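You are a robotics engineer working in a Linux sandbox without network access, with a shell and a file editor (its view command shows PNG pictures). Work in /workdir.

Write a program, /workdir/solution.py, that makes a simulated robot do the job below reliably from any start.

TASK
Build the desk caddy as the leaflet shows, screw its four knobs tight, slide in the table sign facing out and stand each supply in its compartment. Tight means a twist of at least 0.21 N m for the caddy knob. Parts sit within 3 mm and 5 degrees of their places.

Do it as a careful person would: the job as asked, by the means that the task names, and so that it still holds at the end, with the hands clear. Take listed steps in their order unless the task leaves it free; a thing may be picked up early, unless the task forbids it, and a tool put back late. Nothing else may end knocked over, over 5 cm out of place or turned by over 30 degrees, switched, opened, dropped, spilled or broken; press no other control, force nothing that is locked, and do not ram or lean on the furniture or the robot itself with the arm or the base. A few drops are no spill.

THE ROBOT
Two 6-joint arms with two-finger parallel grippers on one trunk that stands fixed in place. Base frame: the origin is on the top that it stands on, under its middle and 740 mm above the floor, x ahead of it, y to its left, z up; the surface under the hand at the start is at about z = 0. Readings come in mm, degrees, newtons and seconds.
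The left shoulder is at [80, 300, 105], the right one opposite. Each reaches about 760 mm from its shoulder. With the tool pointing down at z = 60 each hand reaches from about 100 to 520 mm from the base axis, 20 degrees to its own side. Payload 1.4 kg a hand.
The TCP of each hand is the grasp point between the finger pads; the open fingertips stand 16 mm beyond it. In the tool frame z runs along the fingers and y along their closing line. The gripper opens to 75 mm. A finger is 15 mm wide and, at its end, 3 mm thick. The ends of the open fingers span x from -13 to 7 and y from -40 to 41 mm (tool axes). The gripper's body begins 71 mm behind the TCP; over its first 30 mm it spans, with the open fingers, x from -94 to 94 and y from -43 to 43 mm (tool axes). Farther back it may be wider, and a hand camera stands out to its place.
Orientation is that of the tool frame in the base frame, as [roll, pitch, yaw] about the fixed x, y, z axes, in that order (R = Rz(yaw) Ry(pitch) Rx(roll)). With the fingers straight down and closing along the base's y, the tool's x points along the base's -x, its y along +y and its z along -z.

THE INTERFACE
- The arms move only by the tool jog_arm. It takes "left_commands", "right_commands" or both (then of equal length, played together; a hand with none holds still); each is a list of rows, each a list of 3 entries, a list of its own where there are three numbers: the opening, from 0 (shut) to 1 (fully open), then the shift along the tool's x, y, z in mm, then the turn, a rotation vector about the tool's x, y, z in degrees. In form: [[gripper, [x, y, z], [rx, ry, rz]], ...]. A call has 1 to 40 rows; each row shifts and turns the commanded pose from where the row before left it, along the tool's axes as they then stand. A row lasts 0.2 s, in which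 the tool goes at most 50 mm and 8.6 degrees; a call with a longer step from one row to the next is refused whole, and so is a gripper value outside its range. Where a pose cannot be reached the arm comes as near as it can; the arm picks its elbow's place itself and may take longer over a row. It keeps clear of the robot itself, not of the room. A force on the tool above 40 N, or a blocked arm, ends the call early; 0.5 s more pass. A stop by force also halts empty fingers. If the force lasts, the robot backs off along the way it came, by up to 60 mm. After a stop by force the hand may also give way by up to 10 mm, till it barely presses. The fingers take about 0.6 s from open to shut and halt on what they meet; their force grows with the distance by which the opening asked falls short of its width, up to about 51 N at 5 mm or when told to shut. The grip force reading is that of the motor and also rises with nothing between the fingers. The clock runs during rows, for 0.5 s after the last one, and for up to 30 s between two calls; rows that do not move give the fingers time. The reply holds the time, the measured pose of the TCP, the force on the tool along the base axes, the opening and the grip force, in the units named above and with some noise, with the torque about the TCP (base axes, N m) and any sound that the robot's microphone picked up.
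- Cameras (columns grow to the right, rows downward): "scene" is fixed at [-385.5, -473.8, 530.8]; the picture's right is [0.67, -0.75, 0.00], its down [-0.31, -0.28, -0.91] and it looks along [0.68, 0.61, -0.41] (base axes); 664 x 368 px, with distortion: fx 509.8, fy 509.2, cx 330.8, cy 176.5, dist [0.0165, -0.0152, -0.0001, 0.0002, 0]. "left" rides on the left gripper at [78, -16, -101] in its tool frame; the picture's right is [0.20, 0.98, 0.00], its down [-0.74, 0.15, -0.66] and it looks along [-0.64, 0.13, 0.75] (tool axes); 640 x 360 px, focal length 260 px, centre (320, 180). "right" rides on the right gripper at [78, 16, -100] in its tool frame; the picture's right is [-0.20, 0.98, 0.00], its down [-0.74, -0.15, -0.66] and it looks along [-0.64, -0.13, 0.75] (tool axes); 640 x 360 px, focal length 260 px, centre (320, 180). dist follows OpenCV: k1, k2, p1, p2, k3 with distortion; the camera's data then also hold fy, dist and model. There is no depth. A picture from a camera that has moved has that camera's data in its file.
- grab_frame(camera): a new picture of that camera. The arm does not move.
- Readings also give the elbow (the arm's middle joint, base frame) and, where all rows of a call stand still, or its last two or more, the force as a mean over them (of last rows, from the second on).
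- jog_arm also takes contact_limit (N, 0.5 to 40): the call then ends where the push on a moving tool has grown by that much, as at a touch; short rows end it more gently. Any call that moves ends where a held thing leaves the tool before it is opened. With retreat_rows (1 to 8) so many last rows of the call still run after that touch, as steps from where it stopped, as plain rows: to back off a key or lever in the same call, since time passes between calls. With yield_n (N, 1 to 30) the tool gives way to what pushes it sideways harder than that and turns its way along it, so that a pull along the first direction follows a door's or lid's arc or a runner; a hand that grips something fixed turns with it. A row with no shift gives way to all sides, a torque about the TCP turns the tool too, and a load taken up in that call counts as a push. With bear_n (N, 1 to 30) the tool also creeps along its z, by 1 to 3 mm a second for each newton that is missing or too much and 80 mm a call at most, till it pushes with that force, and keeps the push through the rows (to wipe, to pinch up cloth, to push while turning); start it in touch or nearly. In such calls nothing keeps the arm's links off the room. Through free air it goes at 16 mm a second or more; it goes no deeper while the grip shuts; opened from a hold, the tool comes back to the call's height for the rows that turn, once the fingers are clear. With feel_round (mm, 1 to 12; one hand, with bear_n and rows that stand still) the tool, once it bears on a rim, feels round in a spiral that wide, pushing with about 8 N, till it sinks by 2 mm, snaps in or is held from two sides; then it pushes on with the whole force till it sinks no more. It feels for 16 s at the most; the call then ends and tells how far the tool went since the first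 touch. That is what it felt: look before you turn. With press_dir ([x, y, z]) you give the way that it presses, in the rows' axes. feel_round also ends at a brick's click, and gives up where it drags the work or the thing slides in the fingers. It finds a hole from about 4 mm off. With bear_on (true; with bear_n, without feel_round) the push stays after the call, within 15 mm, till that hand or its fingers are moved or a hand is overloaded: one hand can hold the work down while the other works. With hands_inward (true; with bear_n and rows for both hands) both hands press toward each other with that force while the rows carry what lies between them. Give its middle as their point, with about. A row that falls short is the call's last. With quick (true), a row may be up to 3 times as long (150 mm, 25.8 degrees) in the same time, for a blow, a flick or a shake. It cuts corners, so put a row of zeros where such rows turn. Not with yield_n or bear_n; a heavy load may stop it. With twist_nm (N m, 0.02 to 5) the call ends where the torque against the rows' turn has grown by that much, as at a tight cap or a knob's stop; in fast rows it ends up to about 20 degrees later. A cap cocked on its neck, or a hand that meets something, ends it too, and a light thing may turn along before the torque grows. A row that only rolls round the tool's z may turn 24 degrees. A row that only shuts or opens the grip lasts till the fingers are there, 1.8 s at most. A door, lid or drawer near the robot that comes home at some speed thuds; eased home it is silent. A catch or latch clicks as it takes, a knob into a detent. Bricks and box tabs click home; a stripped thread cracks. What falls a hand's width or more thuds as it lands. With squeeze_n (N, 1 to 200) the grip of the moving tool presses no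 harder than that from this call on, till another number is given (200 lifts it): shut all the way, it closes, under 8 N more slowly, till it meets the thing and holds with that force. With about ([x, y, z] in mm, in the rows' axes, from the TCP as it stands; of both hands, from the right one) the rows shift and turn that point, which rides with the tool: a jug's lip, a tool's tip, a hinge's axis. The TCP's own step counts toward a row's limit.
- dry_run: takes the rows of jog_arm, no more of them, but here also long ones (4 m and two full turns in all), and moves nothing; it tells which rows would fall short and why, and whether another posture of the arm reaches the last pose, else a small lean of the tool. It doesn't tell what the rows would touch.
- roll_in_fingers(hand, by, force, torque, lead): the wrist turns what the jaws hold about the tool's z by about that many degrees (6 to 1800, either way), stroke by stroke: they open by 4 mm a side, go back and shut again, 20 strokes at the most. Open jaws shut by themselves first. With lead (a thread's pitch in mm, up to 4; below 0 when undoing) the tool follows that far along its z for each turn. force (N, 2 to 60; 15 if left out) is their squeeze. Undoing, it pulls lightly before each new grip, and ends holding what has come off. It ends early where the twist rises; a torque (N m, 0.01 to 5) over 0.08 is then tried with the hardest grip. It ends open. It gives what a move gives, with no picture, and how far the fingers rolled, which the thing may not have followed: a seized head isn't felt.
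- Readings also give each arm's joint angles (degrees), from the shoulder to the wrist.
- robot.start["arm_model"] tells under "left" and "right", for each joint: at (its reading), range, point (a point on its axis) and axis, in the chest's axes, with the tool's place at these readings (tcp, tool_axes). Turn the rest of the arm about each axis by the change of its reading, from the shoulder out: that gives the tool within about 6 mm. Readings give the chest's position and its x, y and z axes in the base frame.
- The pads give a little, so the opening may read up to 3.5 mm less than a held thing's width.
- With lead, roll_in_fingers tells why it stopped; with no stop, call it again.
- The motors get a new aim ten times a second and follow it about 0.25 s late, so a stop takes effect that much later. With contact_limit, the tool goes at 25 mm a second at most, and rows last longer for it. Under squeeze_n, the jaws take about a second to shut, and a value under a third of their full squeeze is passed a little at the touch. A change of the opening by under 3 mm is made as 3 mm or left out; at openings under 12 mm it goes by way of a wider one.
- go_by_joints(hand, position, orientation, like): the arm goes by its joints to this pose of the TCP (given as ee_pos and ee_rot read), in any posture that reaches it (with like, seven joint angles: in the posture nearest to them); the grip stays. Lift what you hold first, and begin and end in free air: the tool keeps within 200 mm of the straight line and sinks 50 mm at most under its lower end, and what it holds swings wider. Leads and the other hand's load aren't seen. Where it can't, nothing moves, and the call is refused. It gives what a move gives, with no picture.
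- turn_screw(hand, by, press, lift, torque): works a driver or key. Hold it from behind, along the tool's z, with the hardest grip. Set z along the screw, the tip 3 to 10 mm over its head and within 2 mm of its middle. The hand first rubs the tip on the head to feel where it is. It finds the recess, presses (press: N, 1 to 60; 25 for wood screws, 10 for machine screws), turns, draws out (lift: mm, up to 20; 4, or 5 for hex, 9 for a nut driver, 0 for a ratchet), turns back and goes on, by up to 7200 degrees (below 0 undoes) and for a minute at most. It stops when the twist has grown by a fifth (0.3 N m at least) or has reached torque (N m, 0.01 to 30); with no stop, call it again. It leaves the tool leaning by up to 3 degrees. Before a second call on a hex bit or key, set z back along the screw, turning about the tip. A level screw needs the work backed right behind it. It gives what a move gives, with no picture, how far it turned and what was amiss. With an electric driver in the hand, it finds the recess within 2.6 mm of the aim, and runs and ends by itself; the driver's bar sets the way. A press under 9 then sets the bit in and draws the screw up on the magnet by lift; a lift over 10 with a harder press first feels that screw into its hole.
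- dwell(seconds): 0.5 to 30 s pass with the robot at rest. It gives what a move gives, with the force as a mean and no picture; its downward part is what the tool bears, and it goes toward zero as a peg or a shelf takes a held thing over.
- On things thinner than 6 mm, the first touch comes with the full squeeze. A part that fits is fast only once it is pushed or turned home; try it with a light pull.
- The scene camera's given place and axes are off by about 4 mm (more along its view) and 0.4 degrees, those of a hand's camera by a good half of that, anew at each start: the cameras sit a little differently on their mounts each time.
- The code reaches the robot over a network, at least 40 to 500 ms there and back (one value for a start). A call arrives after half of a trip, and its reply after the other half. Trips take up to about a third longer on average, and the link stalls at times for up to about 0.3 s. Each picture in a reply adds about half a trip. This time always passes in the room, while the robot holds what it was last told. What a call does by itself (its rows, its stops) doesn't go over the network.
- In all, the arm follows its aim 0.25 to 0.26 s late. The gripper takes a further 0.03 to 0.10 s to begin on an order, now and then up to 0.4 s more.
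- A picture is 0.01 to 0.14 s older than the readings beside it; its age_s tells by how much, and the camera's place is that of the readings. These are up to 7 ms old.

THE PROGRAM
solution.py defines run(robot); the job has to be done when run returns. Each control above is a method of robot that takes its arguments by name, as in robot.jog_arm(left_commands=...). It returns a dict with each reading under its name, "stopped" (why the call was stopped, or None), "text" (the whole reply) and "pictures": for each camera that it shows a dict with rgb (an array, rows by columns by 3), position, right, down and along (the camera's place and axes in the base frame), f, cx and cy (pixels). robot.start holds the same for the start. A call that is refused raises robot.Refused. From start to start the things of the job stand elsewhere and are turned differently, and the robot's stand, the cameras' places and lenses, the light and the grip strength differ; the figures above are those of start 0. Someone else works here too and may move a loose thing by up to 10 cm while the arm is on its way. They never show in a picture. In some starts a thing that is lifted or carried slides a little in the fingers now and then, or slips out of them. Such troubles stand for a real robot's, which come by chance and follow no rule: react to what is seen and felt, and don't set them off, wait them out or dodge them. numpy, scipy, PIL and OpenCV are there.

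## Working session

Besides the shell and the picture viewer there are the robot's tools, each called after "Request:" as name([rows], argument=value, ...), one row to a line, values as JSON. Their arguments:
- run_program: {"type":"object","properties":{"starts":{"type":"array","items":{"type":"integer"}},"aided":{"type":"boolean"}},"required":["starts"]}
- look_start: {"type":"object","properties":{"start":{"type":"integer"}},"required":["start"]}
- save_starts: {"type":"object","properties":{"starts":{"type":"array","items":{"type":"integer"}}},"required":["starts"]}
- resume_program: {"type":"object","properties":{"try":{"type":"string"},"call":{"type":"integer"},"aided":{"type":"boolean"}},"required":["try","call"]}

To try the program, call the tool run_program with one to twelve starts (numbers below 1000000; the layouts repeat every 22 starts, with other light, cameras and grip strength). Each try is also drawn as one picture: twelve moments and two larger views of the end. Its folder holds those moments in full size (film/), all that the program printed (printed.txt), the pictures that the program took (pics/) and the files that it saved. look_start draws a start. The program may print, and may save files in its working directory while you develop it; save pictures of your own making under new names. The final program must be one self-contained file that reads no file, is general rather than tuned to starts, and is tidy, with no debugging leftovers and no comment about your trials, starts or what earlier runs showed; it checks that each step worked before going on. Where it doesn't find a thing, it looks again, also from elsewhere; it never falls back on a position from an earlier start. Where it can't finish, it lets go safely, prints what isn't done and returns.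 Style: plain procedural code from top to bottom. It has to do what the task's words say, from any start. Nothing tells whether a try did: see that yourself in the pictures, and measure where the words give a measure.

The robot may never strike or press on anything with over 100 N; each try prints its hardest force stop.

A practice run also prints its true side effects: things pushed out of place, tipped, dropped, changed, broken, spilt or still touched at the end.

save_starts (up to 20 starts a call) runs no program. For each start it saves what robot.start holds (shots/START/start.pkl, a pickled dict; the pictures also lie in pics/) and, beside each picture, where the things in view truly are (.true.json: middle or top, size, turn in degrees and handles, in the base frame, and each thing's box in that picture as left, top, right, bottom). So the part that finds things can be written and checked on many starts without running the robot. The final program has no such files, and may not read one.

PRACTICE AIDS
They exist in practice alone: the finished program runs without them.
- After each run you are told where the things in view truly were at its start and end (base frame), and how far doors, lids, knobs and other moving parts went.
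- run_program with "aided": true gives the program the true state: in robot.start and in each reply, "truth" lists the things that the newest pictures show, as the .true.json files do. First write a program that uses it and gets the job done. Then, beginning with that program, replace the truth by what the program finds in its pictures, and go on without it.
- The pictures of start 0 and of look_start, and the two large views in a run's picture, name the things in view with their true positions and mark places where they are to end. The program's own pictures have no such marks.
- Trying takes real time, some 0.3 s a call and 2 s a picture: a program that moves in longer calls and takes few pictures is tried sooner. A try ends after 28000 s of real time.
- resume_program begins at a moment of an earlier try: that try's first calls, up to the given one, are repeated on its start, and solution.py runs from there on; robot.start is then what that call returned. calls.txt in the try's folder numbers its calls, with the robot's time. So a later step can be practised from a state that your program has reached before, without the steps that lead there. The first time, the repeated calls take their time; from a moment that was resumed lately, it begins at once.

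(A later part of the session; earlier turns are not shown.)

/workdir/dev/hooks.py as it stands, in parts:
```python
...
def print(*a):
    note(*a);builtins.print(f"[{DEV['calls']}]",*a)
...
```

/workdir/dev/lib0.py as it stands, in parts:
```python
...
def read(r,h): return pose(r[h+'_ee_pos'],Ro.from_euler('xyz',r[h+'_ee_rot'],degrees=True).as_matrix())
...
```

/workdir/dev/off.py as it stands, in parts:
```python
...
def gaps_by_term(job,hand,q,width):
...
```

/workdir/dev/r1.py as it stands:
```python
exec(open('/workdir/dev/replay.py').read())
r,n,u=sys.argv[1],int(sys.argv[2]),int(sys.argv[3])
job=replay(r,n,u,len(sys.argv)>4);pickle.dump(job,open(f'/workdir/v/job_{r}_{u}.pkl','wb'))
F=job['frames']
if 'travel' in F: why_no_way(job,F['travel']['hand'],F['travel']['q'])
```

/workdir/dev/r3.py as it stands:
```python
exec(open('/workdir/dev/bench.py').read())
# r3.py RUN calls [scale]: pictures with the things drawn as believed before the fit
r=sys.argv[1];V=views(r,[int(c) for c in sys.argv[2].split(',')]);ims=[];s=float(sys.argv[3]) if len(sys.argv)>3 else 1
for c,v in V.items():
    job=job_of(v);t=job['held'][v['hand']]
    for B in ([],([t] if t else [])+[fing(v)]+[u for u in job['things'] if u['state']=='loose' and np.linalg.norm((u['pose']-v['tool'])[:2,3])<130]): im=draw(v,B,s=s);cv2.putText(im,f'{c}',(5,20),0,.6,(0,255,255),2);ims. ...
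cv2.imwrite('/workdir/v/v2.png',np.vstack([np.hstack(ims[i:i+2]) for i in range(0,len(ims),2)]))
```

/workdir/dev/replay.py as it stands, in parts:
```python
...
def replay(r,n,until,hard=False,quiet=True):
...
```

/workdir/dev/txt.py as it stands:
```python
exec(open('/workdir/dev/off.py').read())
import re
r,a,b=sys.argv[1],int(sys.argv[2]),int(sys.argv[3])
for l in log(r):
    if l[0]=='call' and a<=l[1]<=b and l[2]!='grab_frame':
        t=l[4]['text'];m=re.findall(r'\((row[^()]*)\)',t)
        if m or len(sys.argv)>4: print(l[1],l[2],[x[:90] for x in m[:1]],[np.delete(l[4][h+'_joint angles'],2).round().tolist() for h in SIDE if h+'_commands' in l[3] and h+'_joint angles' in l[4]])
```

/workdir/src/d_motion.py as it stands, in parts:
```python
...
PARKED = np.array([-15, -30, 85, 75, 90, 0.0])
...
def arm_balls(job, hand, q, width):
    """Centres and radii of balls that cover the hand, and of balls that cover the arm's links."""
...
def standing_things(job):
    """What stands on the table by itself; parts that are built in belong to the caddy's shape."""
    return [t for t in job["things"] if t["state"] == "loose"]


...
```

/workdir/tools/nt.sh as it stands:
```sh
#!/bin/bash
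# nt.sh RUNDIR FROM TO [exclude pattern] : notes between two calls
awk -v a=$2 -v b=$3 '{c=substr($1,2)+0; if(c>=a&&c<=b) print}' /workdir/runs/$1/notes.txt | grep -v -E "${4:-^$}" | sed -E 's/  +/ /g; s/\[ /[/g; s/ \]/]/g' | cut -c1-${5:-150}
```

View /workdir/v/v2.png

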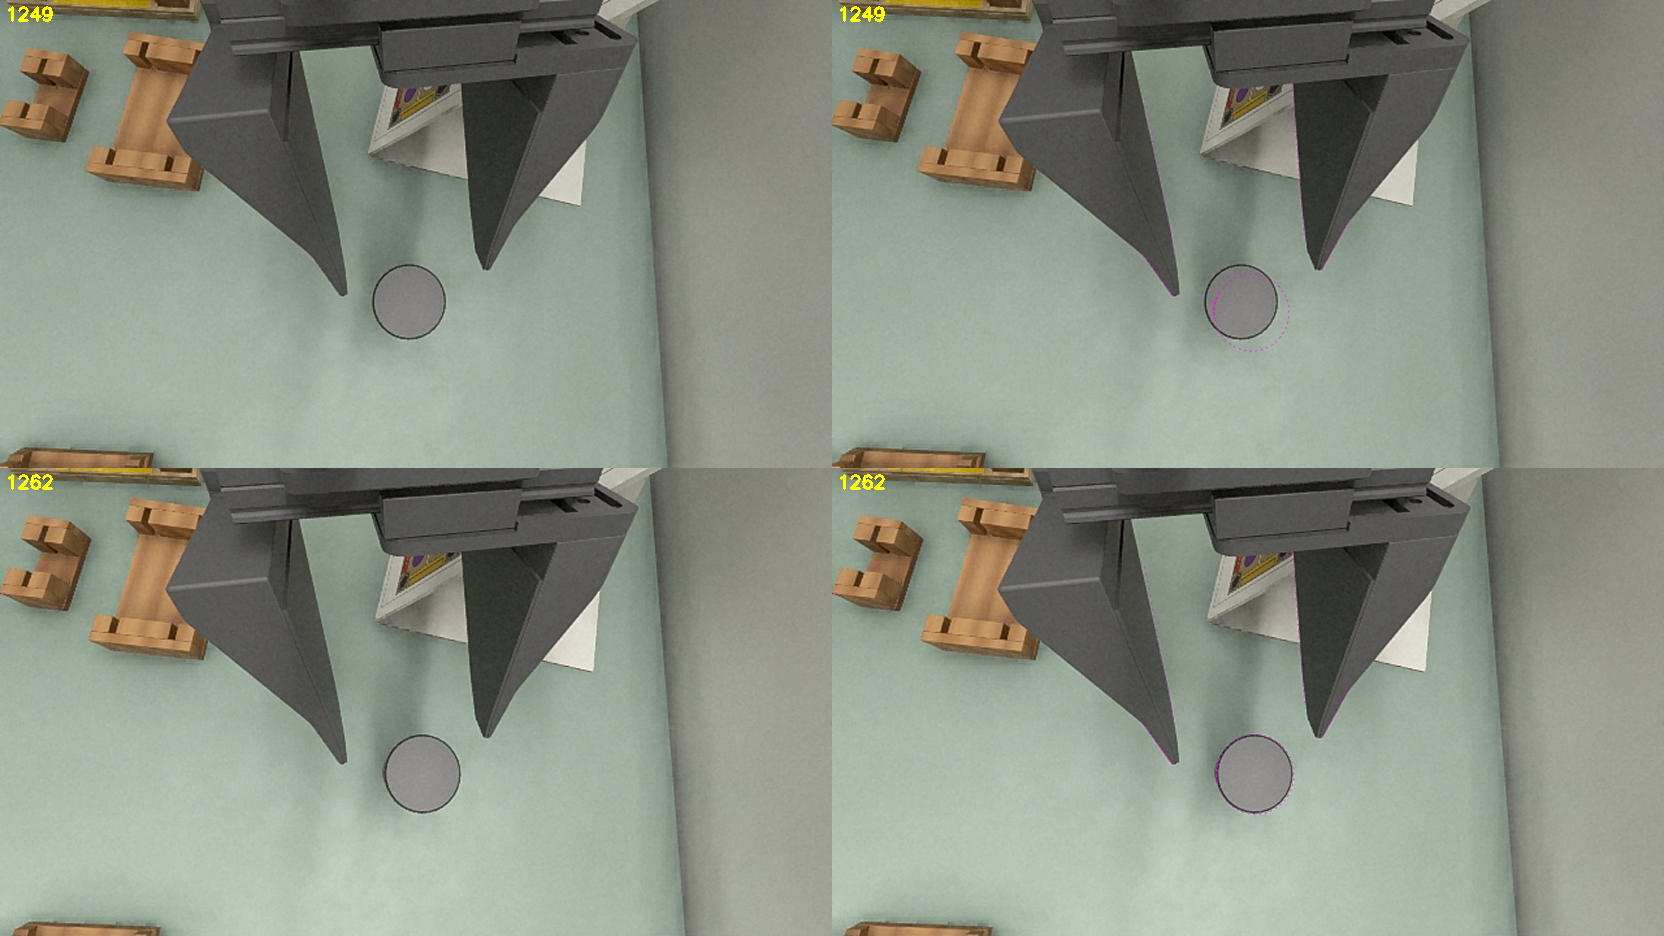

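```bash
cd /workdir; tools/ev.sh 040_start271 Trouble 110; tools/ev.sh 040_start283 Trouble 110; tools/nt.sh 040_start271 1398 1402 "lag|settle" 150; tools/nt.sh 040_start283 1565 1571 "lag|settle" 150;  python3 dev/r3.py 040_start271 1402 1.2; cp v/v2.png v/a.png; python3 dev/r3.py 040_start283 1571 1.2; python3 -c "
import cv2,numpy as np
cv2.imwrite('/workdir/v/v2.png',np.vstack([cv2.imread('/workdir/v/a.png'),cv2.imread('/workdir/v/v2.png')]))"; cat src/bb_kinds.py; grep -n "TUBE\|STICK\|BOTTLE" src/b_models.py
```

```text
[1107 1920s] Trouble: a pose is out of reach
[1108 1921s] Trouble: a pose is out of reach
[1402 2478s] Trouble: the crayon tube is not where it was
[1415 2518s] Trouble: the crayon tube is not where it was
[1428 2554s] Trouble: the crayon tube is not where it was
[1441 2597s] Trouble: the crayon tube is not where it was
[1454 2644s] Trouble: the crayon tube is not where it was
[1467 2685s] Trouble: the crayon tube is not where it was
[1367 2153s] Trouble: the glue bottle is nowhere to be seen
[1571 2629s] Trouble: the pencil tube is not where it was
[1597 2695s] Trouble: the pencil tube is not where it was
[1399 2451s] locate caddy 0.68 0.71 [1.32 -2.73 0.21 -0.08 -0.51 -1.23]
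[1399 2451s] CHECKPOINT before crayon tube
[1399 2451s] direct crayon tube 6.23
[1399 2451s] choice build right crayon tube 30.0 [-25. -25.] 30.0
[1402 2478s] locate crayon tube 0.94 0.0 [-2.15 -0.08 -2.13 0.05 -0.02 -0.]
[1402 2478s] locate crayon tube 0.94 0.0 [-1.48 0.02 -2.99 -0.05 -0. -0.]
[1402 2478s] Trouble: the crayon tube is not where it was
[1566 2589s] locate pencil tube 0.94 0.93 [-1.84 1.18 -2.6 0.17 -0.48 0.]
[1566 2589s] CHECKPOINT before pencil tube
[1566 2589s] direct pencil tube 5.02
[1566 2589s] choice build left pencil tube 30.0 [-25. 25.] -105.0
[1571 2629s] locate pencil tube 1.0 0.07 [-2.43 2.16 4.38 -0.19 0.54 -0.]
[1571 2629s] locate pencil tube 1.0 0.07 [-2.43 2.16 4.38 -0.19 0.54 -0.]
[1571 2629s] Trouble: the pencil tube is not where it was
# ---------------------------------------------------------------- the parts and supplies

def grasp_at(point, yaw=0, tilt=0, back=0):
    """The tool's pose in a thing's frame, with the middle of the pads at this point or back from it."""
    return pose(point, spin(Z, yaw) @ spin(Y, -tilt) @ DOWN) @ pose([2, 0, -back])


def grasps_round(height, step, tilts=(-55, -45, -30, -15, 0, 15, 30, 45, 55, 62)):
    return [grasp_at([0, 0, height], yaw, tilt, 9 * (abs(tilt) > 40)) for yaw in range(0, 360, step) for tilt in tilts]


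def leaning(grasps, degrees):
    """The grasps with the hand leaning out of the pads' plane, about the fingertips."""
    tips, across = pose((grasps @ [0, 0, 12, 1])[..., :3]), np.cross([0, 0, 1], grasps[..., :3, Y])
    return tips @ pose(R=Rotation.from_rotvec(across * np.expand_dims(degrees, -1), degrees=True).as_matrix()) @ inv(tips) @ grasps


def is_round(thing):
    return len(thing["model"]["low"]) == 0


def flattened(thing, grasps):
    """The grasps as they are once the thing has turned to lie flat between the pads."""
    grasps = leaning(grasps, np.degrees(np.arcsin(grasps[..., Z, Y])))
    turn = 0.0 if is_round(thing) else wrap(np.degrees(np.arctan2(grasps[..., Y, Y], grasps[..., X, Y])), 90)
    return pose(R=spin(Z, -turn)) @ grasps


def askew(thing, grasps):
    """By how many degrees the thing has to turn between the closing pads."""
    return np.degrees(np.linalg.norm((grasps - flattened(thing, grasps))[..., :3, Y], axis=-1))


def grasps_across(height, xs=(0,), y=0, centred=False):
    """Grasps by the faces of a plate; a centred one has the fingers' broad part in the middle, not their pads."""
    return [upright(x, y, 0, yaw) @ grasp_at([(0.32 * tilt - 9.9) * centred, 0, height], 0, tilt)
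            for x in xs for yaw in (0, 180) for tilt in ((10, 20, 30) if centred else (-15, 0, 10, 20, 30))]


def kind(name, model, marks, grasps, thickness, seats, entry, count=1, look_alike=1,
         rack=False, topples=False, handles=(), squeeze=200, steepest=35, swing=(), release=0, slack=1.8, margin=0):
    """What is known about one kind of thing.

    marks are points inside it, and look_alike counts the turns at which it looks much the same.
    It is found standing, in a rack or by itself, or, if it topples, also on its side.
    seats are its places in the caddy; it begins to go in at entry above them and is let go within slack of release.
    There the hand may tilt by steepest and must be able to turn by swing.
    handles are grasps by which it can move the caddy once it is built in.
    A hand that passes it keeps off by margin more than usual.
    """
    rests = [pose([0, 0, RACK_FLOOR * rack])] + [pose([0, 0, thickness / 2], spin(Y, 90))] * topples
    return dict(name=name, model=model, marks=np.array(marks, float), colours=set(model["colours"]) - {OTHER},
                grasps=np.array(grasps), thickness=thickness, seats=np.array(seats), entry=entry, count=count,
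                signs=np.zeros(look_alike), rack=rack, rests=rests, handles=np.array(handles),
                squeeze=squeeze, steepest=steepest, swing=swing, release=release, slack=slack, margin=margin,
                standoff=model["bounds"][1][Z] - grasps[0][Z, 3] + 42)


def rack_of(plate):
    """The part of a rack in which this plate stands."""
    reach = plate["model"]["bounds"][1][X] + 8
    return dict(model=make_model([(-reach, reach, -14, 14, -RACK_FLOOR, 13, BROWN)], step=20), pose=plate["pose"], margin=0)


def plate_marks(middle=44):
    return [(0, 0, middle)] + [(x, 0, z) for x in (-40, -15, 15, 40) for z in (36, 52)]


def wall_kind(name, colour, turn, grasps):
    return kind(name + " wall", WALL[colour], plate_marks(), grasps, 8.8, [upright(0, 0, 0, turn) @ upright(0, -STUD, FLOOR)],
                62.6, look_alike=2, rack=True, handles=grasps_across(56, (-24, 24), centred=True) if colour != RED else ())


def supply_kind(name, model, height, x, y):
    return kind(name, model, [(0, 0, z) for z in (55, 25, 40, 80, 95)],
                grasps_round(height, 15) + grasps_round(56, 180, (-62, -55, -45, 45, 55, 62)),
                2 * model["cylinders"][:, 2].max(), [upright(x, y, FLOOR, turn) for turn in range(0, 360, 15)], 62,
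                topples=True, squeeze=15, slack=6, margin=5)


RACK_FLOOR = 5.0
RACK_MARKS = [(x, y, 4) for x in (-22, 0, 22) for y in (-8, 8)]
POSTS = [kind("post", POST, [(0, 0, z) for z in (45, 30, 56)] + [(x, y, 50) for x in (-8, 8) for y in (-8, 8)],
              grasps_round(56, 90) + [grasp_at([0, 0, 59], yaw + turn, tilt, back) for yaw in range(0, 360, 90) for turn in (0, -12, 12)
                                      for tilt, back in ((-30, 13), (-35, 13), (-40, 13), (30, 4), (50, 4), (58, 4))],
              24, [upright(x, y, POCKET_FLOOR, 90 * k) for k, (x, y) in enumerate(CORNERS)], 73.5,
              count=4, look_alike=4, topples=True, handles=grasps_round(56, 90, (-30, -15, 0, 15, 30, 45)))]
WALLS = [wall_kind("red", RED, 0, grasps_across(53.5, y=2.2, centred=True))] + [
    wall_kind(name, colour, turn, grasps_across(46, y=2.2)) for name, colour, turn in
    (("yellow", YELLOW, 90), ("green", GREEN, 180), ("blue", BLUE, 270))]
LOWERS = [kind("lower divider", LOWER, plate_marks(24), grasps_across(44), 4,
               [upright(0, 0, FLOOR, turn) for turn in (0, 180)], 62, rack=True)]
UPPERS = [kind("upper divider", UPPER, plate_marks(), grasps_across(50, (-25, 25), centred=True), 4,
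               [upright(0, 0, FLOOR, turn) for turn in (90, 270)], 62, rack=True)]
KNOBS = [kind("knob", KNOB, [(0, 0, 8)] + [(x, y, 7) for x in (-6, 6) for y in (-6, 6)],
              [grasp_at([0, 0, height], yaw, tilt, 12) @ pose([-2, 0, 0]) for yaw in range(0, 360, 15)
               for tilt, height in ((0, 8), (20, 8), (40, 8), (-20, 9), (-30, 10), (-40, 11))], 27.6,
              [upright(x, y, RIM + 0.6, turn) for x, y in CORNERS for turn in range(0, 360, 15)], 7.4,
              count=4, steepest=5, swing=(-50, -100))]
SIGNS = [kind("table sign", SIGN, [(x, 0, z) for x in (0, -17, 17) for z in (42, 28)],
              [grasp_at([0, 0, 34], yaw, tilt, 17) @ pose([-4, 0, 0]) for yaw in (0, 180) for tilt in (-15, 0, 15, 30)]
              + [leaning(upright(0, 0, 0, yaw) @ grasp_at([x, 0, 41], 0, tilt, 16), lean)
                 for yaw in (0, 180) for x in (0, -12, 12) for tilt in (-22, -28, -34, -40) for lean in range(-18, 19, 6)], 3,
              [upright(0, -58.45, 38)], 34.3, look_alike=2, rack=True, steepest=42, release=4)]
SUPPLIES = [supply_kind("glue bottle", BOTTLE, 82, 25, 25),
            supply_kind("crayon tube", CRAYONS, 88, -25, -25),
            supply_kind("glue stick", STICK, 95, 25, -25),
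            supply_kind("pencil tube", PENCILS, 98, -25, 25)]
STEPS = [POSTS, WALLS, LOWERS, UPPERS, KNOBS, SIGNS] + [[supply] for supply in SUPPLIES]
KINDS = SUPPLIES + WALLS + UPPERS + LOWERS + SIGNS + POSTS + KNOBS


99:STICK = make_model(cylinders=[(0, 0, 14.6, 0, 12.5, WHITE), (0, 0, 15, 12.5, 110, PURPLE)])
101:BOTTLE = make_model(cylinders=[(0, 0, 19, 0, 15.7, WHITE), (0, 0, 19, 15.7, 67.5, TEAL), (0, 0, 19, 67.5, 90.4, WHITE),
```

View /workdir/v/v2.png

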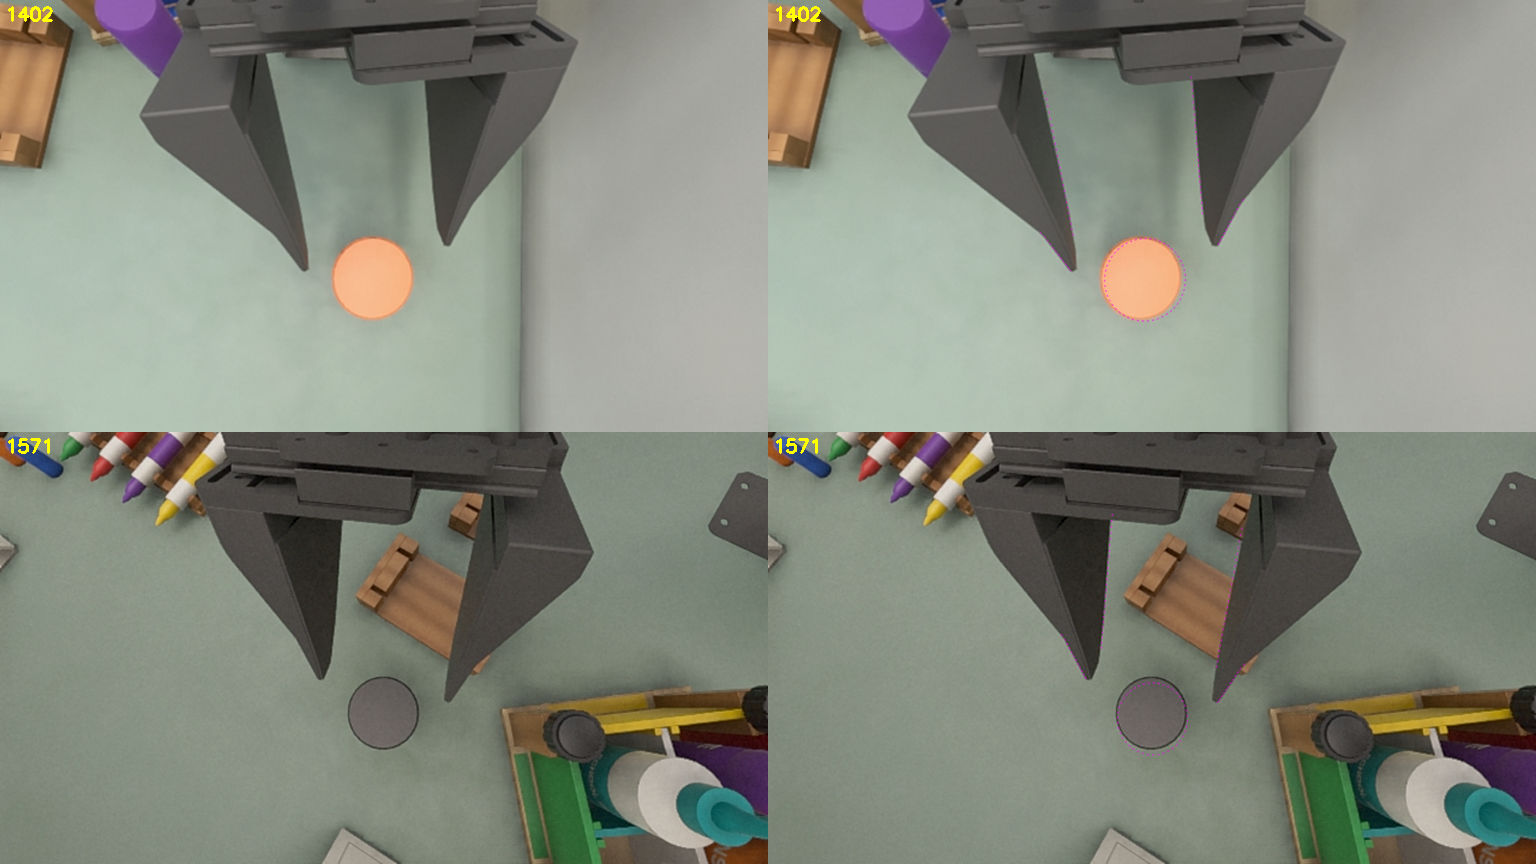

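```bash
cd /workdir; cat src/g_finding.py; sed -n 92,104p src/b_models.py
```

```text
def table_share(views, points):
    """For each point, how much of the sight of it goes through to the bare table."""
    sight, table = np.zeros((2, len(points)))
    for view in views:
        weight = clear_sight(view, points)
        weight = weight ** 2 * (weight > 0.04)
        sight, table = sight + weight, table + weight * view["like"][TABLE][nearest_pixels(view, points)]
    return table / (sight + 1e-9)


def map_room(job, views):
    """Notes where the leaflets and the walls begin, and where the table is covered by something unknown."""
    for view in views:
        note_cover(job, view)
    places = table_places(10)
    x, y = places[:, 0, X], places[0, :, Y]
    bare = table_share(views, places.reshape(-1, 3)).reshape(len(x), len(y)) > 0.15
    covered = ~ndimage.binary_opening(bare, np.ones((3, 3))) & (x > NEAREST_LEAFLET)[:, None]
    far = np.where(ndimage.binary_opening(covered, np.ones((7, 9))), x[:, None], x[-1]).min(0) - 5
    job["far edge"], job["back wall"] = (y, ndimage.minimum_filter1d(far, 5)), np.percentile(far, 85)
    lanes = y[bare[x < NEAREST_LEAFLET].mean(0) > 0.25]
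    job["side edges"] = (lanes.min(initial=-NEAREST_WALL), lanes.max(initial=NEAREST_WALL))
    job["clutter"] = KDTree(places[~bare][is_vacant(job, places[~bare], 25), :2])


def note_cover(job, view):
    """Notes for each pixel how far off the nearest known thing is that covers it."""
    view["cover"] = np.full(view["rgb"].shape[:2], 1e4, np.float32)
    middles = [(apply(inv(view["camera"]) @ t["pose"], t["model"]["points"].mean(0)), t) for t in standing_things(job)]
    for middle, thing in sorted(middles, key=lambda m: -m[0][Z]):
        if middle[Z] > 80:
            outline = project(view, apply(thing["pose"], thing["model"]["points"])).astype(np.int32)
            cv2.fillConvexPoly(view["cover"], cv2.convexHull(outline), float(middle[Z]))


def clear_sight(view, points):
    """How well the view shows each point, where no known thing is in the way."""
    depth = apply(inv(view["camera"]), points)[..., Z]
    return sight_of(view["camera"], view["free"], points) * (depth < view["cover"][nearest_pixels(view, points)])


def agreement(views, poses, marks, colours):
    """For each pose, how well the views agree that these marks have one of these colours."""
    points = apply(poses, np.array(marks, float))
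    sight, match = np.full(points.shape[:2], 0.1), np.zeros(points.shape[:2])
    for view in views:
        near = np.flatnonzero(sight_of(view["camera"], view["free"], points[:, 0]) > 0.06)
        weight = clear_sight(view, points[near].reshape(-1, 3)).reshape(-1, len(marks))
        image = np.max([widened(view, colour, 4) for colour in colours], 0)
        sight[near] += weight
        match[near] += weight * image[nearest_pixels(view, points[near])].T
    return (match / sight).mean(1)


def grounded(job, places):
    """These places, on the table or on the base."""
    on_base = np.abs(apply(inv(job["caddy"]["pose"]), places)[:, :2]).max(1) < 70
    return np.c_[places[:, :2], FLOOR * on_base]


def is_vacant(job, places, margin=8):
    """Which of these places are not taken by anything known."""
    spots = grounded(job, places)[:, None] + [0, 0, 9]
    return np.min([gap_to_room(job, spots, 0)] + [gap_to_thing(t, spots, margin) for t in standing_things(job)], 0) > 0


def solitude(job, places):
    """Less than 1 for places within something large and unknown."""
    return 1 - 0.5 * ramp(job["clutter"].query_ball_point(places[:, :2], 60, return_length=True), 20, 50)


def likely_poses(job, views, thing):
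    """Where the thing may be, the best first: its colours are there and not round about."""
    marks, colours, (reach, _, length) = thing["marks"], thing["colours"], thing["model"]["bounds"][1]
    rest = pose(apply(thing["rest"], marks[0]) * [-1, -1, 0]) @ thing["rest"]
    places = grounded(job, table_places(6).reshape(-1, 3))
    places = places[is_vacant(job, places) & (is_lying(thing) | (places[:, Z] == 0))]
    first = agreement(views, pose(places) @ rest, marks[np.abs(apply(rest, marks)[:, :2]).max(1) < 1], colours)
    first -= agreement(views, pose(places), [(0, 0, 15 + (2 * reach if is_lying(thing) else length))], colours) / 2
    places = places[np.argsort(-first * solitude(job, places))[:max(1, min(700, (first > 0.2).sum()))]]
    poses = (pose(places[:, None], spin(Z, np.arange(0, 360.0, 10 if has_heading(thing) else 360))) @ rest).reshape(-1, 4, 4)
    about = np.array([*(spin(Z, np.arange(0, 360.0, 90)) @ [reach + 14, 0, 0.7 * length]), (0, 0, length + 14), (0, 0, -14)])
    scores = agreement(views, poses, marks, colours) - agreement(views, poses, about[apply(rest, about)[:, Z] > 0], colours)
    scores *= solitude(job, poses[:, :3, 3])
    if thing["rack"]:
        scores *= ramp(agreement(views, poses, RACK_MARKS, [BROWN]), -0.1, 0.5)
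    found = []
    while len(found) < 5 + thing["count"] and scores.max() > 0.15:
        found.append(poses[scores.argmax()])
        note("likely", thing["name"], scores.max(), found[-1][:2, 3], yaw_of(found[-1]))
        scores[np.linalg.norm((poses - found[-1])[:, :2, 3], axis=1) < 35] = 0
    return found


def confirm(job, views, thing):
    """Fits the thing to the views that show its supposed place best; tells how well they bear it out."""
    corners, marks = apply(thing["pose"], np.array(thing["model"]["bounds"])), apply(thing["pose"], thing["marks"])
    sights = np.array([sight_of(v["camera"], v["free"], corners).min() * (clear_sight(v, marks) > 0).mean() for v in views])
    found, matches = [], []
    for n in np.argsort(-sights)[:min(6, (sights > 0.06).sum())]:
        matches.append(locate(job, views[n], thing, 12))
        if matches[-1]:
            found.append([*thing["pose"][:3, 3], yaw_of(thing["pose"] @ inv(thing["rest"]))])
            shift = np.subtract(found, found[-1])
            shift = np.median(np.c_[shift[:, :3], wrap(shift[:, 3], 360 / len(thing["signs"]))], 0)
            thing["pose"] = levelled(pose(shift[:3]) @ turned(thing["pose"], shift[3]), thing["rest"])
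    note("confirm", thing["name"], thing["pose"][:2, 3], np.array(matches))
    return sum(sorted(matches)[-3:]) / np.clip(len(matches), 1.3, 3)


def find(job, views, kind):
    """Looks in the views for the lost things of this kind."""
    for rest in kind["rests"]:
        lost, candidates = [t for t in lost_things(job) if t["name"] == kind["name"]], []
        for view in views if lost else []:
            note_cover(job, view)
        for guess in likely_poses(job, views, dict(lost[0], rest=rest)) if lost else []:
            seen = dict(lost[0], rest=pose([0, 0, guess[Z, 3]], rest[:3, :3]), pose=guess, signs=0 * lost[0]["signs"], state="loose")
            candidates.append((confirm(job, views, seen), seen))
        for match, seen in sorted(candidates, key=lambda c: -c[0]):
            if lost and match > 0.45 and is_vacant(job, apply(seen["pose"], seen["marks"][:1]))[0]:
                lost.pop(0).update(seen)
                job["racks"] += [rack_of(seen)] * seen["rack"]
                note("found", seen["name"], match, seen["pose"][:3, 3], yaw_of(seen["pose"]), seen["signs"])


def lost_things(job):
    return [t for t in job["things"] if t["state"] == "lost"]


def find_caddy(job, views):
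    """Looks in the views for the caddy near where it was."""
    seen = [dict(job["caddy"]) for _ in views]
    matches = [locate(job, view, caddy, 112) for view, caddy in zip(views, seen)]
    if max(matches, default=0) > 0.4:
        job["caddy"].update(seen[np.argmax(matches)], state="loose")


def look_round(job, places, count, earlier=()):
    """Takes up to count pictures of these places with each hand that is near them."""
    views = []
    for hand in job["hands"]:
        near = places[np.linalg.norm(places - arm_root(hand), axis=1) < 660]
        if len(near) > len(places) / 5:
            views += look_over(job, hand, near[::1 + len(near) // 400], count, [*earlier, *views])
    return views


def survey(job):
    """Maps the table and finds the things on it, with closer looks at all that is not bare table."""
    views = get_bearings(job)
    map_room(job, views)
    for _ in range(3):
        views += look_round(job, np.pad(job["clutter"].data, ((0, 0), (0, 1))), 4, views)
        for kind in KINDS:
            find(job, views, kind)
        map_room(job, views)
        if not lost_things(job):
            break
    job["floor"] = OVER_CLUTTER


def search(job, thing):
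    """Looks for a lost thing, first round where it was last seen and then farther off."""
    job["floor"], views, places = OVER_EVERYTHING, [], table_places(25).reshape(-1, 3)
    for hand in [hand for hand in job["hands"] if not job["held"][hand]]:
        job["opening"][hand] = 0
    for radius, count in ((150, 3), (300, 4), (2000, 8)):
        near = places[np.linalg.norm(places - thing.get("pose", job["caddy"]["pose"])[:3, 3], axis=1) < radius]
        views += look_round(job, near[gap_to_room(job, near[:, None], 0) > 0], count, views)
        if thing is job["caddy"]:
            find_caddy(job, views)
        else:
            find(job, views, thing)
        if thing["state"] != "lost":
            job["floor"] = OVER_CLUTTER
            return
    raise RuntimeError(f"the {thing['name']} is nowhere to be seen")


WALL[RED] = make_model([(-47.5, 47.5, -2.5, 2.5, 0, 62, RED), (-28.1, 28.1, -8.4, -2.5, 24, 28, RED)] + mirrored(
    [(2.5, 6.3, 2.5, 6.3, 0, 62, RED), (24.5, 28.1, -8.4, -2.5, 28, 62, RED), (20.6, 24.5, -8.4, -6.4, 28, 62, RED)]))
LOWER = make_model([(-51, 51, -2, 2, 0, 30, WHITE)] + mirrored([(2.5, 51, -2, 2, 30, 60, WHITE)]))
UPPER = make_model([(-51, 51, -2, 2, 30, 60, TEAL)] + mirrored([(2.5, 51, -2, 2, 0, 30, TEAL)]))
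SIGN = make_model([(-24, 24, -1.4, 1.5, 0, 50, WOOD), (-23, 23, -1.5, -1.4, 1, 37, WHITE), (-23, 23, -1.5, -1.4, 37, 49, BLACK)], step=2.0)
KNOB = make_model(cylinders=[(0, 0, 13.8, 0, 11, BLACK), (0, 0, 11.5, 11, 14.3, BLACK)], step=2.0)
CRAYONS = make_model(cylinders=[(0, 0, 20.2, 0, 84, ORANGE), (0, 0, 20.5, 84, 102, ORANGE)])
STICK = make_model(cylinders=[(0, 0, 14.6, 0, 12.5, WHITE), (0, 0, 15, 12.5, 110, PURPLE)])
PENCILS = make_model(cylinders=[(0, 0, 17.2, 0, 94, BLACK), (0, 0, 17.5, 94, 112, BLACK)])
BOTTLE = make_model(cylinders=[(0, 0, 19, 0, 15.7, WHITE), (0, 0, 19, 15.7, 67.5, TEAL), (0, 0, 19, 67.5, 90.4, WHITE),
                               (0, 0, 9, 90.4, 100.6, WHITE), (0, 0, 10.5, 100.6, 110.4, TEAL), (0, 0, 3, 110.4, 130, TEAL)])
```

```bash
cd /workdir; (SRC=src_039 timeout 550 python3 dev/r1.py 040_start269 0 211 > v/o269.txt 2>&1 &) ; ls runs/040_start281/ck_* | sed 's/.*ck_//' | sort -n | tr '\n' ' '; ls runs/040_start269/ck_* | sed 's/.*ck_//' | sort -n | tr '\n' ' '; echo; tools/nt.sh 040_start281 195 216 "lag|settle|signs" 140;  tools/nt.sh 040_start281 728 741 "lag|settle|signs" 140
```

```text
172.pkl 189.pkl 207.pkl 208.pkl 209.pkl 210.pkl 211.pkl 212.pkl 213.pkl 238.pkl 253.pkl 270.pkl 285.pkl 305.pkl 318.pkl 322.pkl 335.pkl 350.pkl 370.pkl 387.pkl 404.pkl 419.pkl 437.pkl 454.pkl 472.pkl 486.pkl 501.pkl 521.pkl 536.pkl 556.pkl 574.pkl 607.pkl 626.pkl 641.pkl 721.pkl 738.pkl 739.pkl 740.pkl 741.pkl 742.pkl 743.pkl 744.pkl 745.pkl 170.pkl 190.pkl 208.pkl 212.pkl 231.pkl 250.pkl 268.pkl 290.pkl 303.pkl 307.pkl 318.pkl 319.pkl 323.pkl 324.pkl 325.pkl 326.pkl 
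[195 283s] lower 66.5 [-0.28 0.83 66.16 -0.12 -0.01 0.04] [3.6, -3.8, 0.9]
[196 285s] lower 56.44 [-0.25 0.36 55.48 -0.02 -0.11 0.01] [3.1, -3.4, 1.7]
[197 286s] lower 48.38 [0.3 1.18 49.4 0.07 -0.21 0.08] [0.9, -2.3, 2.0]
[198 287s] lower 40.31 [-0.3 0.62 38.51 0.07 -0.31 0.15] [1.7, -2.8, 1.9]
[199 289s] lower 32.25 [-0.32 0.63 32.43 0.17 -0.4 0.13] [-0.2, -2.2, 2.4]
[200 290s] lower 24.19 [-0.1 0.89 25.45 0.26 -0.51 0.2] [0.6, -1.2, 1.7]
[201 292s] lower 16.12 [0.07 0.75 16.15 0.26 -0.6 0.17] [-0.4, -1.1, 1.3]
[202 293s] lower 8.06 [-0.02 1.27 9.98 0.46 -0.61 0.17] [-0.4, -1.1, 2.0]
[203 294s] lower -3.0 [0.27 0.89 -0.86 0.26 -0.51 0.1] [-0.3, -0.4, 3.7]
[207 298s] locate caddy 0.74 0.84 [0.48 -1.41 0.16 -0.04 0. 0.13]
[207 298s] seated post 0.91 0.98 [0.13 0.01 -0.58 -0.48 -0.05 0.64]
[207 298s] CHECKPOINT before post
[207 298s] direct post 1.33
[207 298s] choice build right post 15.0 [54. -54.] 90.0
[207 298s] eased way 136.99
[207 298s] eased way 137.34
[207 298s] eased way 137.04
[207 298s] Trouble: there is no free way
[208 308s] CHECKPOINT before post
[208 308s] direct post 2.25
[208 308s] choice build right post 30.0 [54. -54.] 90.0
[208 308s] eased way 138.57
[208 308s] eased way 140.14
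[208 308s] eased way 138.29
[208 308s] Trouble: there is no free way
[209 315s] CHECKPOINT before post
[209 315s] direct post 3.3
[209 315s] choice build right post 15.0 [54. -54.] 90.0
[209 315s] eased way 137.71
[209 315s] eased way 139.99
[209 315s] eased way 137.58
[209 315s] Trouble: there is no free way
[210 331s] CHECKPOINT before post
[210 331s] direct post 3.54
[210 331s] choice build right post 30.0 [54. -54.] 90.0
[210 331s] eased way 138.06
[210 331s] eased way 139.2
[210 331s] eased way 135.96
[210 331s] Trouble: there is no free way
[211 348s] CHECKPOINT before post
[211 348s] direct post 4.17
[211 348s] choice build right post 30.0 [54. -54.] 90.0
[211 348s] eased way 135.97
[211 348s] eased way 136.67
[211 348s] eased way 136.45
[211 348s] Trouble: there is no free way
[212 368s] CHECKPOINT before post
[212 368s] direct post 3.95
[212 368s] choice build right post 30.0 [54. -54.] 90.0
[212 368s] eased way 140.33
[212 368s] eased way 139.24
[212 368s] eased way 137.52
[212 368s] Trouble: there is no free way
[213 384s] CHECKPOINT before post
[213 384s] direct post 4.89
[213 384s] choice relay left post 0.0 [398.37 326.45] -67.9
[216 399s] locate post 0.89 0.91 [-1.99 1.04 0.98 1.04 0.01 0.16]
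[728 1171s] locate knob 0.96 0.94 [0.76 -0.21 -6.21 -0.21 0.15 0.]
[729 1171s] reach miss [2.61 -0.97 -18.11 -0.06 -0.45 0.18]
[731 1174s] locate knob 0.94 0.95 [-0.48 -1.6 0.16 -0.04 -0.12 -0.]
[731 1174s] reach miss [-0.7 0.36 1.98 -0.03 -0.02 0.25]
[733 1175s] locate knob 0.94 0.97 [-0.09 0.19 0.02 0.14 -0.2 -0.]
[733 1175s] at grasp [-0.83 -0.79 -1.09 -0.22 0.38 -0.15]
[734 1177s] width 26.9 27.6
[737 1179s] in hand knob 0.85 0.9 [0.57 -0.06 -0.17 -0.28 -0.03 0.] [0.57 -0.06 -0.17 -0.28 -0.03 0.]
[737 1179s] eased way 128.64
[737 1179s] eased way 132.7
[737 1179s] eased way 130.29
[737 1179s] Trouble: there is no free way
[738 1194s] CHECKPOINT before knob
[738 1194s] direct knob 1.1
[738 1194s] choice build right knob 0.37 [54. -54.] 135.0
[738 1194s] eased way 134.87
[738 1194s] eased way 131.07
[738 1194s] eased way 130.46
[738 1194s] Trouble: there is no free way
[739 1209s] CHECKPOINT before knob
[739 1209s] direct knob 1.29
[739 1209s] choice build right knob 0.37 [54. -54.] 150.0
[739 1209s] eased way 128.22
[739 1209s] eased way 140.77
[739 1209s] eased way 126.61
[739 1209s] Trouble: there is no free way
[740 1221s] CHECKPOINT before knob
[740 1221s] direct knob 1.04
[740 1221s] choice build right knob 0.37 [54. -54.] 165.0
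[740 1221s] eased way 133.18
[740 1221s] eased way 130.67
[740 1221s] eased way 135.17
[740 1221s] Trouble: there is no free way
[741 1235s] CHECKPOINT before knob
[741 1235s] direct knob 1.62
[741 1235s] choice build right knob 0.37 [-54. -54.] 120.0
[741 1235s] eased way 138.44
[741 1235s] eased way 136.01
[741 1235s] eased way 136.84
[741 1235s] Trouble: there is no free way
```

```bash
cd /workdir; SRC=src_039 python3 dev/r1.py 040_start281 208 208 2>&1 | tail -12 | cut -c1-200;  SRC=src_039 python3 dev/r1.py 040_start281 738 738 2>&1 | tail -12 | cut -c1-200; SRC=src_039 python3 dev/r1.py 040_start269 208 211 2>&1 | tail -12 | cut -c1-200; tools/nt.sh 040_start269 208 212 "lag|settle|signs" 140; tools/nt.sh 040_start269 300 326 "lag|signs" 140
```

```text
halt 208 there is no free way ['f', 'advance', 'build', 'take', 'reach_round', 'travel']
right [-15. -30.  85.  75.  90.   0.] [ 84.  -3. 116.  33.  89.  -7.] [ 263. -354.  335.] [102.  53. 107.] floor 65 ends [ 15.   8. 307.  78.]
0 0 27/45 gap 3 need 22 from [318. 241.] low 999.0 {'things': 2}
40 0 32/53 gap 3 need 22 from [320. 261.] low 999.0 {'things': 2}
80 0 37/61 gap 3 need 22 from [314. 290.] low 999.0 {'things': 2}
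130 0 50/80 gap 3 need 22 from [337. 346.] low 999.0 {'things': 2}
80 100 32/56 gap 3 need 22 from [262. 284.] low 999.0 {'things': 2}
180 60 22/50 gap 3 need 22 from [249. 293.] low 999.0 {'things': 2}
130 200 46/77 gap 3 need 22 from [269. 337.] low 999.0 {'things': 2}
40 -70 37/64 gap 3 need 22 from [352. 281.] low 999.0 {'things': 2}
130 -70 53/88 gap 3 need 22 from [376. 364.] low 999.0 {'things': 2}
220 300 17/48 gap 3 need 22 from [219. 322.] low 999.0 {'things': 2, 'joint': 7}
halt 738 there is no free way ['f', 'advance', 'build', 'travel']
right [-13.  19.  83.  74.  92. -46.] [ 64.  19.  82.  76.  92. -55.] [ 391. -413.  123.] [250.  -4. 130.] floor 65 ends [ 14.   4.  94. 101.]
0 0 19/32 gap -4 need 19 from [283. 173.] low 95.0 {'things': -4}
40 0 20/38 gap 4 need 22 from [260. 205.] low 136.0 {'things': 3, 'joint': 3}
80 0 26/46 gap 3 need 22 from [307. 199.] low 172.0 {'things': 3, 'joint': 4}
130 0 37/61 gap 3 need 22 from [388. 206.] low 999.0 {'things': 2, 'joint': 5}
80 100 23/42 gap 3 need 22 from [264. 199.] low 176.0 {'things': 3, 'joint': 3}
180 60 39/62 gap 3 need 22 from [409. 224.] low 999.0 {'things': 2, 'joint': 2}
130 200 29/49 gap 3 need 22 from [312. 219.] low 999.0 {'things': 2, 'joint': 2}
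40 -70 34/58 gap 2 need 22 from [358. 203.] low 111.0 {'things': 1, 'joint': 5}
130 -70 33/89 gap -32 need 22 from [323. 455.] low 999.0 {}
220 300 36/62 gap 3 need 22 from [390. 285.] low 999.0 {'things': 2, 'joint': 2}
halt 211 there is no free way ['f', 'advance', 'build', 'take', 'reach_round', 'travel']
left [ 43.   6. 100.  57.  80. -35.] [-36. -10. 122.  72.  79.  56.] [305.  65. 118.] [247. 350. 101.] floor 65 ends [13. 15. 94. 85.]
0 0 14/35 gap 11 need 22 from [160. 139.] low 83.0 {'things': 10}
40 0 17/41 gap 11 need 22 from [163. 147.] low 124.0 {'things': 10, 'joint': 15}
80 0 20/47 gap 11 need 22 from [174. 168.] low 999.0 {'things': 10, 'joint': 8}
130 0 24/54 gap 11 need 22 from [204. 211.] low 999.0 {'things': 10, 'joint': 5}
80 100 23/50 gap 11 need 22 from [193. 142.] low 999.0 {'things': 10, 'joint': 8}
180 60 28/61 gap 11 need 22 from [240. 239.] low 999.0 {'things': 10, 'joint': 3}
130 200 28/57 gap 11 need 22 from [221. 175.] low 999.0 {'things': 10, 'joint': 2}
40 -70 21/49 gap 11 need 22 from [165. 200.] low 124.0 {'things': 10, 'joint': 13}
130 -70 31/67 gap 11 need 22 from [218. 267.] low 999.0 {'things': 10, 'joint': 1}
220 300 31/68 gap 11 need 22 from [276. 274.] low 999.0 {'things': 10, 'joint': 2}
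[208 313s] locate caddy 0.75 0.85 [-0.49 0.39 -0.11 0.02 0.02 0.27]
[208 313s] seated post 0.92 0.96 [-0.22 0.55 -1.07 -0.51 -0.18 0.49]
[208 313s] CHECKPOINT before post
[208 313s] direct post 1.28
[208 313s] choice build left post 15.0 [-54. -54.] 0.0
[208 313s] eased way 15.93
[209 313s] eased way 16.89
[210 313s] eased way 15.93
[211 313s] Trouble: there is no free way
[212 322s] CHECKPOINT before post
[212 322s] direct post 1.94
[212 322s] choice build left post 15.0 [54. -54.] 90.0
[212 322s] eased way 5.64
[303 517s] locate caddy 0.86 0.94 [0.24 -1.79 1.19 -0.63 0.94 -1.59]
[303 517s] CHECKPOINT before post
[303 517s] direct post 4.93
[303 517s] choice build left post 30.0 [54. 54.] 180.0
[303 517s] eased way 4.31
[304 517s] eased way 3.08
[305 517s] eased way 8.16
[306 517s] Trouble: there is no free way
[307 525s] CHECKPOINT before post
[307 525s] direct post inf
[307 525s] choice relay left post 40.0 [361.44 535.27] -128.97
[307 525s] eased way 5.98
[308 525s] eased way 3.42
[311 540s] locate post 0.92 0.98 [1.45 3.44 -0.86 1.68 -0.43 -0.03]
[312 540s] reach miss [-4.24 -1.05 -26.04 0.36 -10.82 0.21]
[314 542s] locate post 0.96 0.98 [-0.73 0.16 -0.36 0.13 0.16 -0.08]
[314 542s] reach miss [0.67 0.82 -1. -0.1 0.25 -0.17]
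[315 544s] settle [7.2 -1.62 -10.84 1.33 -1.37 0.5]
[316 546s] settle [8.94 -1.84 -9.37 1.22 0.64 0.47]
[317 547s] settle [7.41 -2.25 -8.33 1.23 0.64 0.69]
[317 547s] Trouble: the hand does not settle over the post
[318 549s] CHECKPOINT before post
[318 549s] direct post inf
[318 549s] Trouble: no hand can bring the post to its seat
[319 562s] CHECKPOINT before post
[319 562s] direct post inf
[319 562s] choice relay left post 35.0 [330.27 405.86] -32.42
[319 562s] eased way 0.5
[320 562s] eased way 0.0
[321 562s] eased way 0.5
[322 562s] Trouble: there is no free way
[323 570s] CHECKPOINT before post
[323 570s] direct post inf
[323 570s] Trouble: no hand can bring the post to its seat
[324 582s] CHECKPOINT before post
[324 582s] direct post inf
[324 582s] Trouble: no hand can bring the post to its seat
[325 592s] CHECKPOINT before post
[325 592s] direct post inf
[325 592s] Trouble: no hand can bring the post to its seat
[326 604s] CHECKPOINT before post
[326 604s] direct post inf
[326 604s] Trouble: no hand can bring the post to its seat
```

```bash
cd /workdir; cat src/a_geometry.py | sed -n 75,145p; cat > /tmp/q.py <<'E'
exec(open('/workdir/dev/replay.py').read())
job=pickle.load(open('/workdir/v/job_040_start281_208.pkl','rb'))
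for t in standing_things(job): print(t['name'],t['pose'][:3,3].round(),end='; ')
print()
for q0 in (-15,20,40,50,60,84):
    q=PARKED.copy();q[0]=q0;print(q0,gaps_by_term(job,'right',q,44)[:2],arm_balls(job,'right',q[None],44)[1][0][0,:2].round().tolist())
E
python3 /tmp/q.py; python3 dev/txt.py 040_start269 200 326
```

```text
def offset(A, B):
    """The step that nudges A to B."""
    D = inv(A) @ B
    return np.concatenate([D[..., :3, 3], Rotation.from_matrix(D[..., :3, :3]).as_rotvec(degrees=True)], -1)


def between(A, B, count):
    """Poses on the straight way from A to B, without A."""
    return np.array([nudge(A, offset(A, B) * k / count) for k in range(1, count + 1)])


def ramp(x, zero, one):
    return np.clip((x - zero) / (one - zero), 0, 1)


def band(x, a, b, c, d):
    return np.minimum(ramp(x, a, b), ramp(x, d, c))


# ---------------------------------------------------------------- the arms' kinematics

SIDE = {"left": 1, "right": -1}
LOWEST = np.array([-148, -88, 29, -88, 2, -118.0])
HIGHEST = np.array([173, 118, 147, 88, 178, 118.0])
UPPER_ARM, FOREARM, FOREARM_BEND, WRIST_LINK, SHOULDER_OUT = 264.0, 252.24, 13.76, 74.0, 20.0
WRIST_IN_TOOL = np.array([-44.0, 0.0, -166.3])


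def arm_root(hand):
    return np.array([60.0, 300.0 * SIDE[hand], 105.0])


def arm_chain(hand, q):
    """Shoulder, elbow and the two wrist joints at the joint angles q, and the tool's pose."""
    q = np.moveaxis(np.asarray(q, float), -1, 0)
    swing, pitch = spin(Z, -SIDE[hand] * q[0]), q[1] + q[2] + q[3] - 180
    joints = [arm_root(hand) + SHOULDER_OUT * swing[..., X]]
    for length, angle in ((UPPER_ARM, q[1]), (FOREARM, q[1] + q[2] - FOREARM_BEND), (-WRIST_LINK, pitch)):
        joints.append(joints[-1] + length * (swing @ spin(Y, angle))[..., Z])
    R = swing @ spin(Y, pitch) @ spin(X, SIDE[hand] * (q[4] - 90)) @ spin(Z, SIDE[hand] * q[5]) @ DOWN
    return joints, pose(joints[-1] - R @ WRIST_IN_TOOL, R)


def tool_at(hand, q):
    return arm_chain(hand, q)[1]


def joints_for(hand, T):
    """Joint angles for the tool pose T; not a number where it is too far away."""
    wrist = T[..., :3, 3] + T[..., :3, :3] @ WRIST_IN_TOOL - arm_root(hand)
    swing = np.degrees(np.arctan2(wrist[..., Y], wrist[..., X]))
    M = spin(Z, -swing) @ T[..., :3, :3] @ DOWN
    pitch = np.arctan2(M[..., 0, 2], M[..., 2, 2])
    lean = np.degrees(np.arcsin(np.clip(-M[..., 1, 2], -1, 1)))
    roll = np.degrees(np.arctan2(M[..., 1, 0], M[..., 1, 1]))
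    out = np.hypot(wrist[..., X], wrist[..., Y]) - SHOULDER_OUT + WRIST_LINK * np.sin(pitch)
    up = wrist[..., Z] + WRIST_LINK * np.cos(pitch)
    cosine = (out ** 2 + up ** 2 - UPPER_ARM ** 2 - FOREARM ** 2) / (2 * UPPER_ARM * FOREARM)
    bend = np.arccos(np.where(np.abs(cosine) <= 1, cosine, np.nan))
    shoulder = np.degrees(np.arctan2(out, up) - np.arctan2(FOREARM * np.sin(bend), UPPER_ARM + FOREARM * cosine))
    elbow = np.degrees(bend) + FOREARM_BEND
    s = SIDE[hand]
    return np.stack([-s * swing, shoulder, elbow, 180 + np.degrees(pitch) - shoulder - elbow, 90 + s * lean, s * roll], -1)


def joint_room(q):
    """Degrees left to the nearest joint limit."""
    return np.nan_to_num(np.minimum(q - LOWEST, HIGHEST - q).min(-1), nan=-999)


caddy [353.  40.   0.]; glue bottle [ 338. -343.    0.]; crayon tube [ 127. -241.    0.]; glue stick [ 196. -313.    0.]; pencil tube [ 392. -139.    0.]; red wall [207. 206.   5.]; yellow wall [294. 201.   5.]; green wall [345. 202.   5.]; blue wall [252. 204.   5.]; upper divider [ 287. -161.    5.]; lower divider [ 248. -157.    5.]; table sign [ 182. -158.    5.]; post [147. 254.   0.]; post [108.  57.   0.]; post [ 86. 424.   0.]; knob [232. -73.   0.]; knob [165.  -1.   0.]; knob [186. 104.   0.]; knob [ 373. -419.    0.]; 
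-15 [(19.8, 'link', 0, 'crayon tube'), (57.3, 'link', 0, 'glue stick')] [[80.0, -310.0, 107.0], [55.0, -303.0, 153.0]]
20 [(10.2, 'link', 0, 'crayon tube'), (58.3, 'link', 0, 'glue stick')] [[80.0, -298.0, 107.0], [55.0, -306.0, 153.0]]
40 [(7.9, 'link', 0, 'crayon tube'), (62.4, 'link', 0, 'glue stick')] [[76.0, -292.0, 107.0], [56.0, -308.0, 153.0]]
50 [(7.8, 'link', 0, 'crayon tube'), (65.2, 'link', 0, 'glue stick')] [[74.0, -290.0, 107.0], [57.0, -308.0, 153.0]]
60 [(8.5, 'link', 0, 'crayon tube'), (68.3, 'link', 0, 'glue stick')] [[71.0, -288.0, 107.0], [58.0, -309.0, 153.0]]
84 [(13.0, 'link', 0, 'crayon tube'), (76.5, 'link', 0, 'glue stick')] [[63.0, -285.0, 107.0], [60.0, -310.0, 153.0]]
251 dry_run ['row 5: the arm would meet the other arm; short by 35.0 mm and 5.0 degrees; another posture'] []
305 dry_run ["row 12: the arm would meet the robot's body; short by 9.0 mm and 6.0 degrees; another post"] []
```

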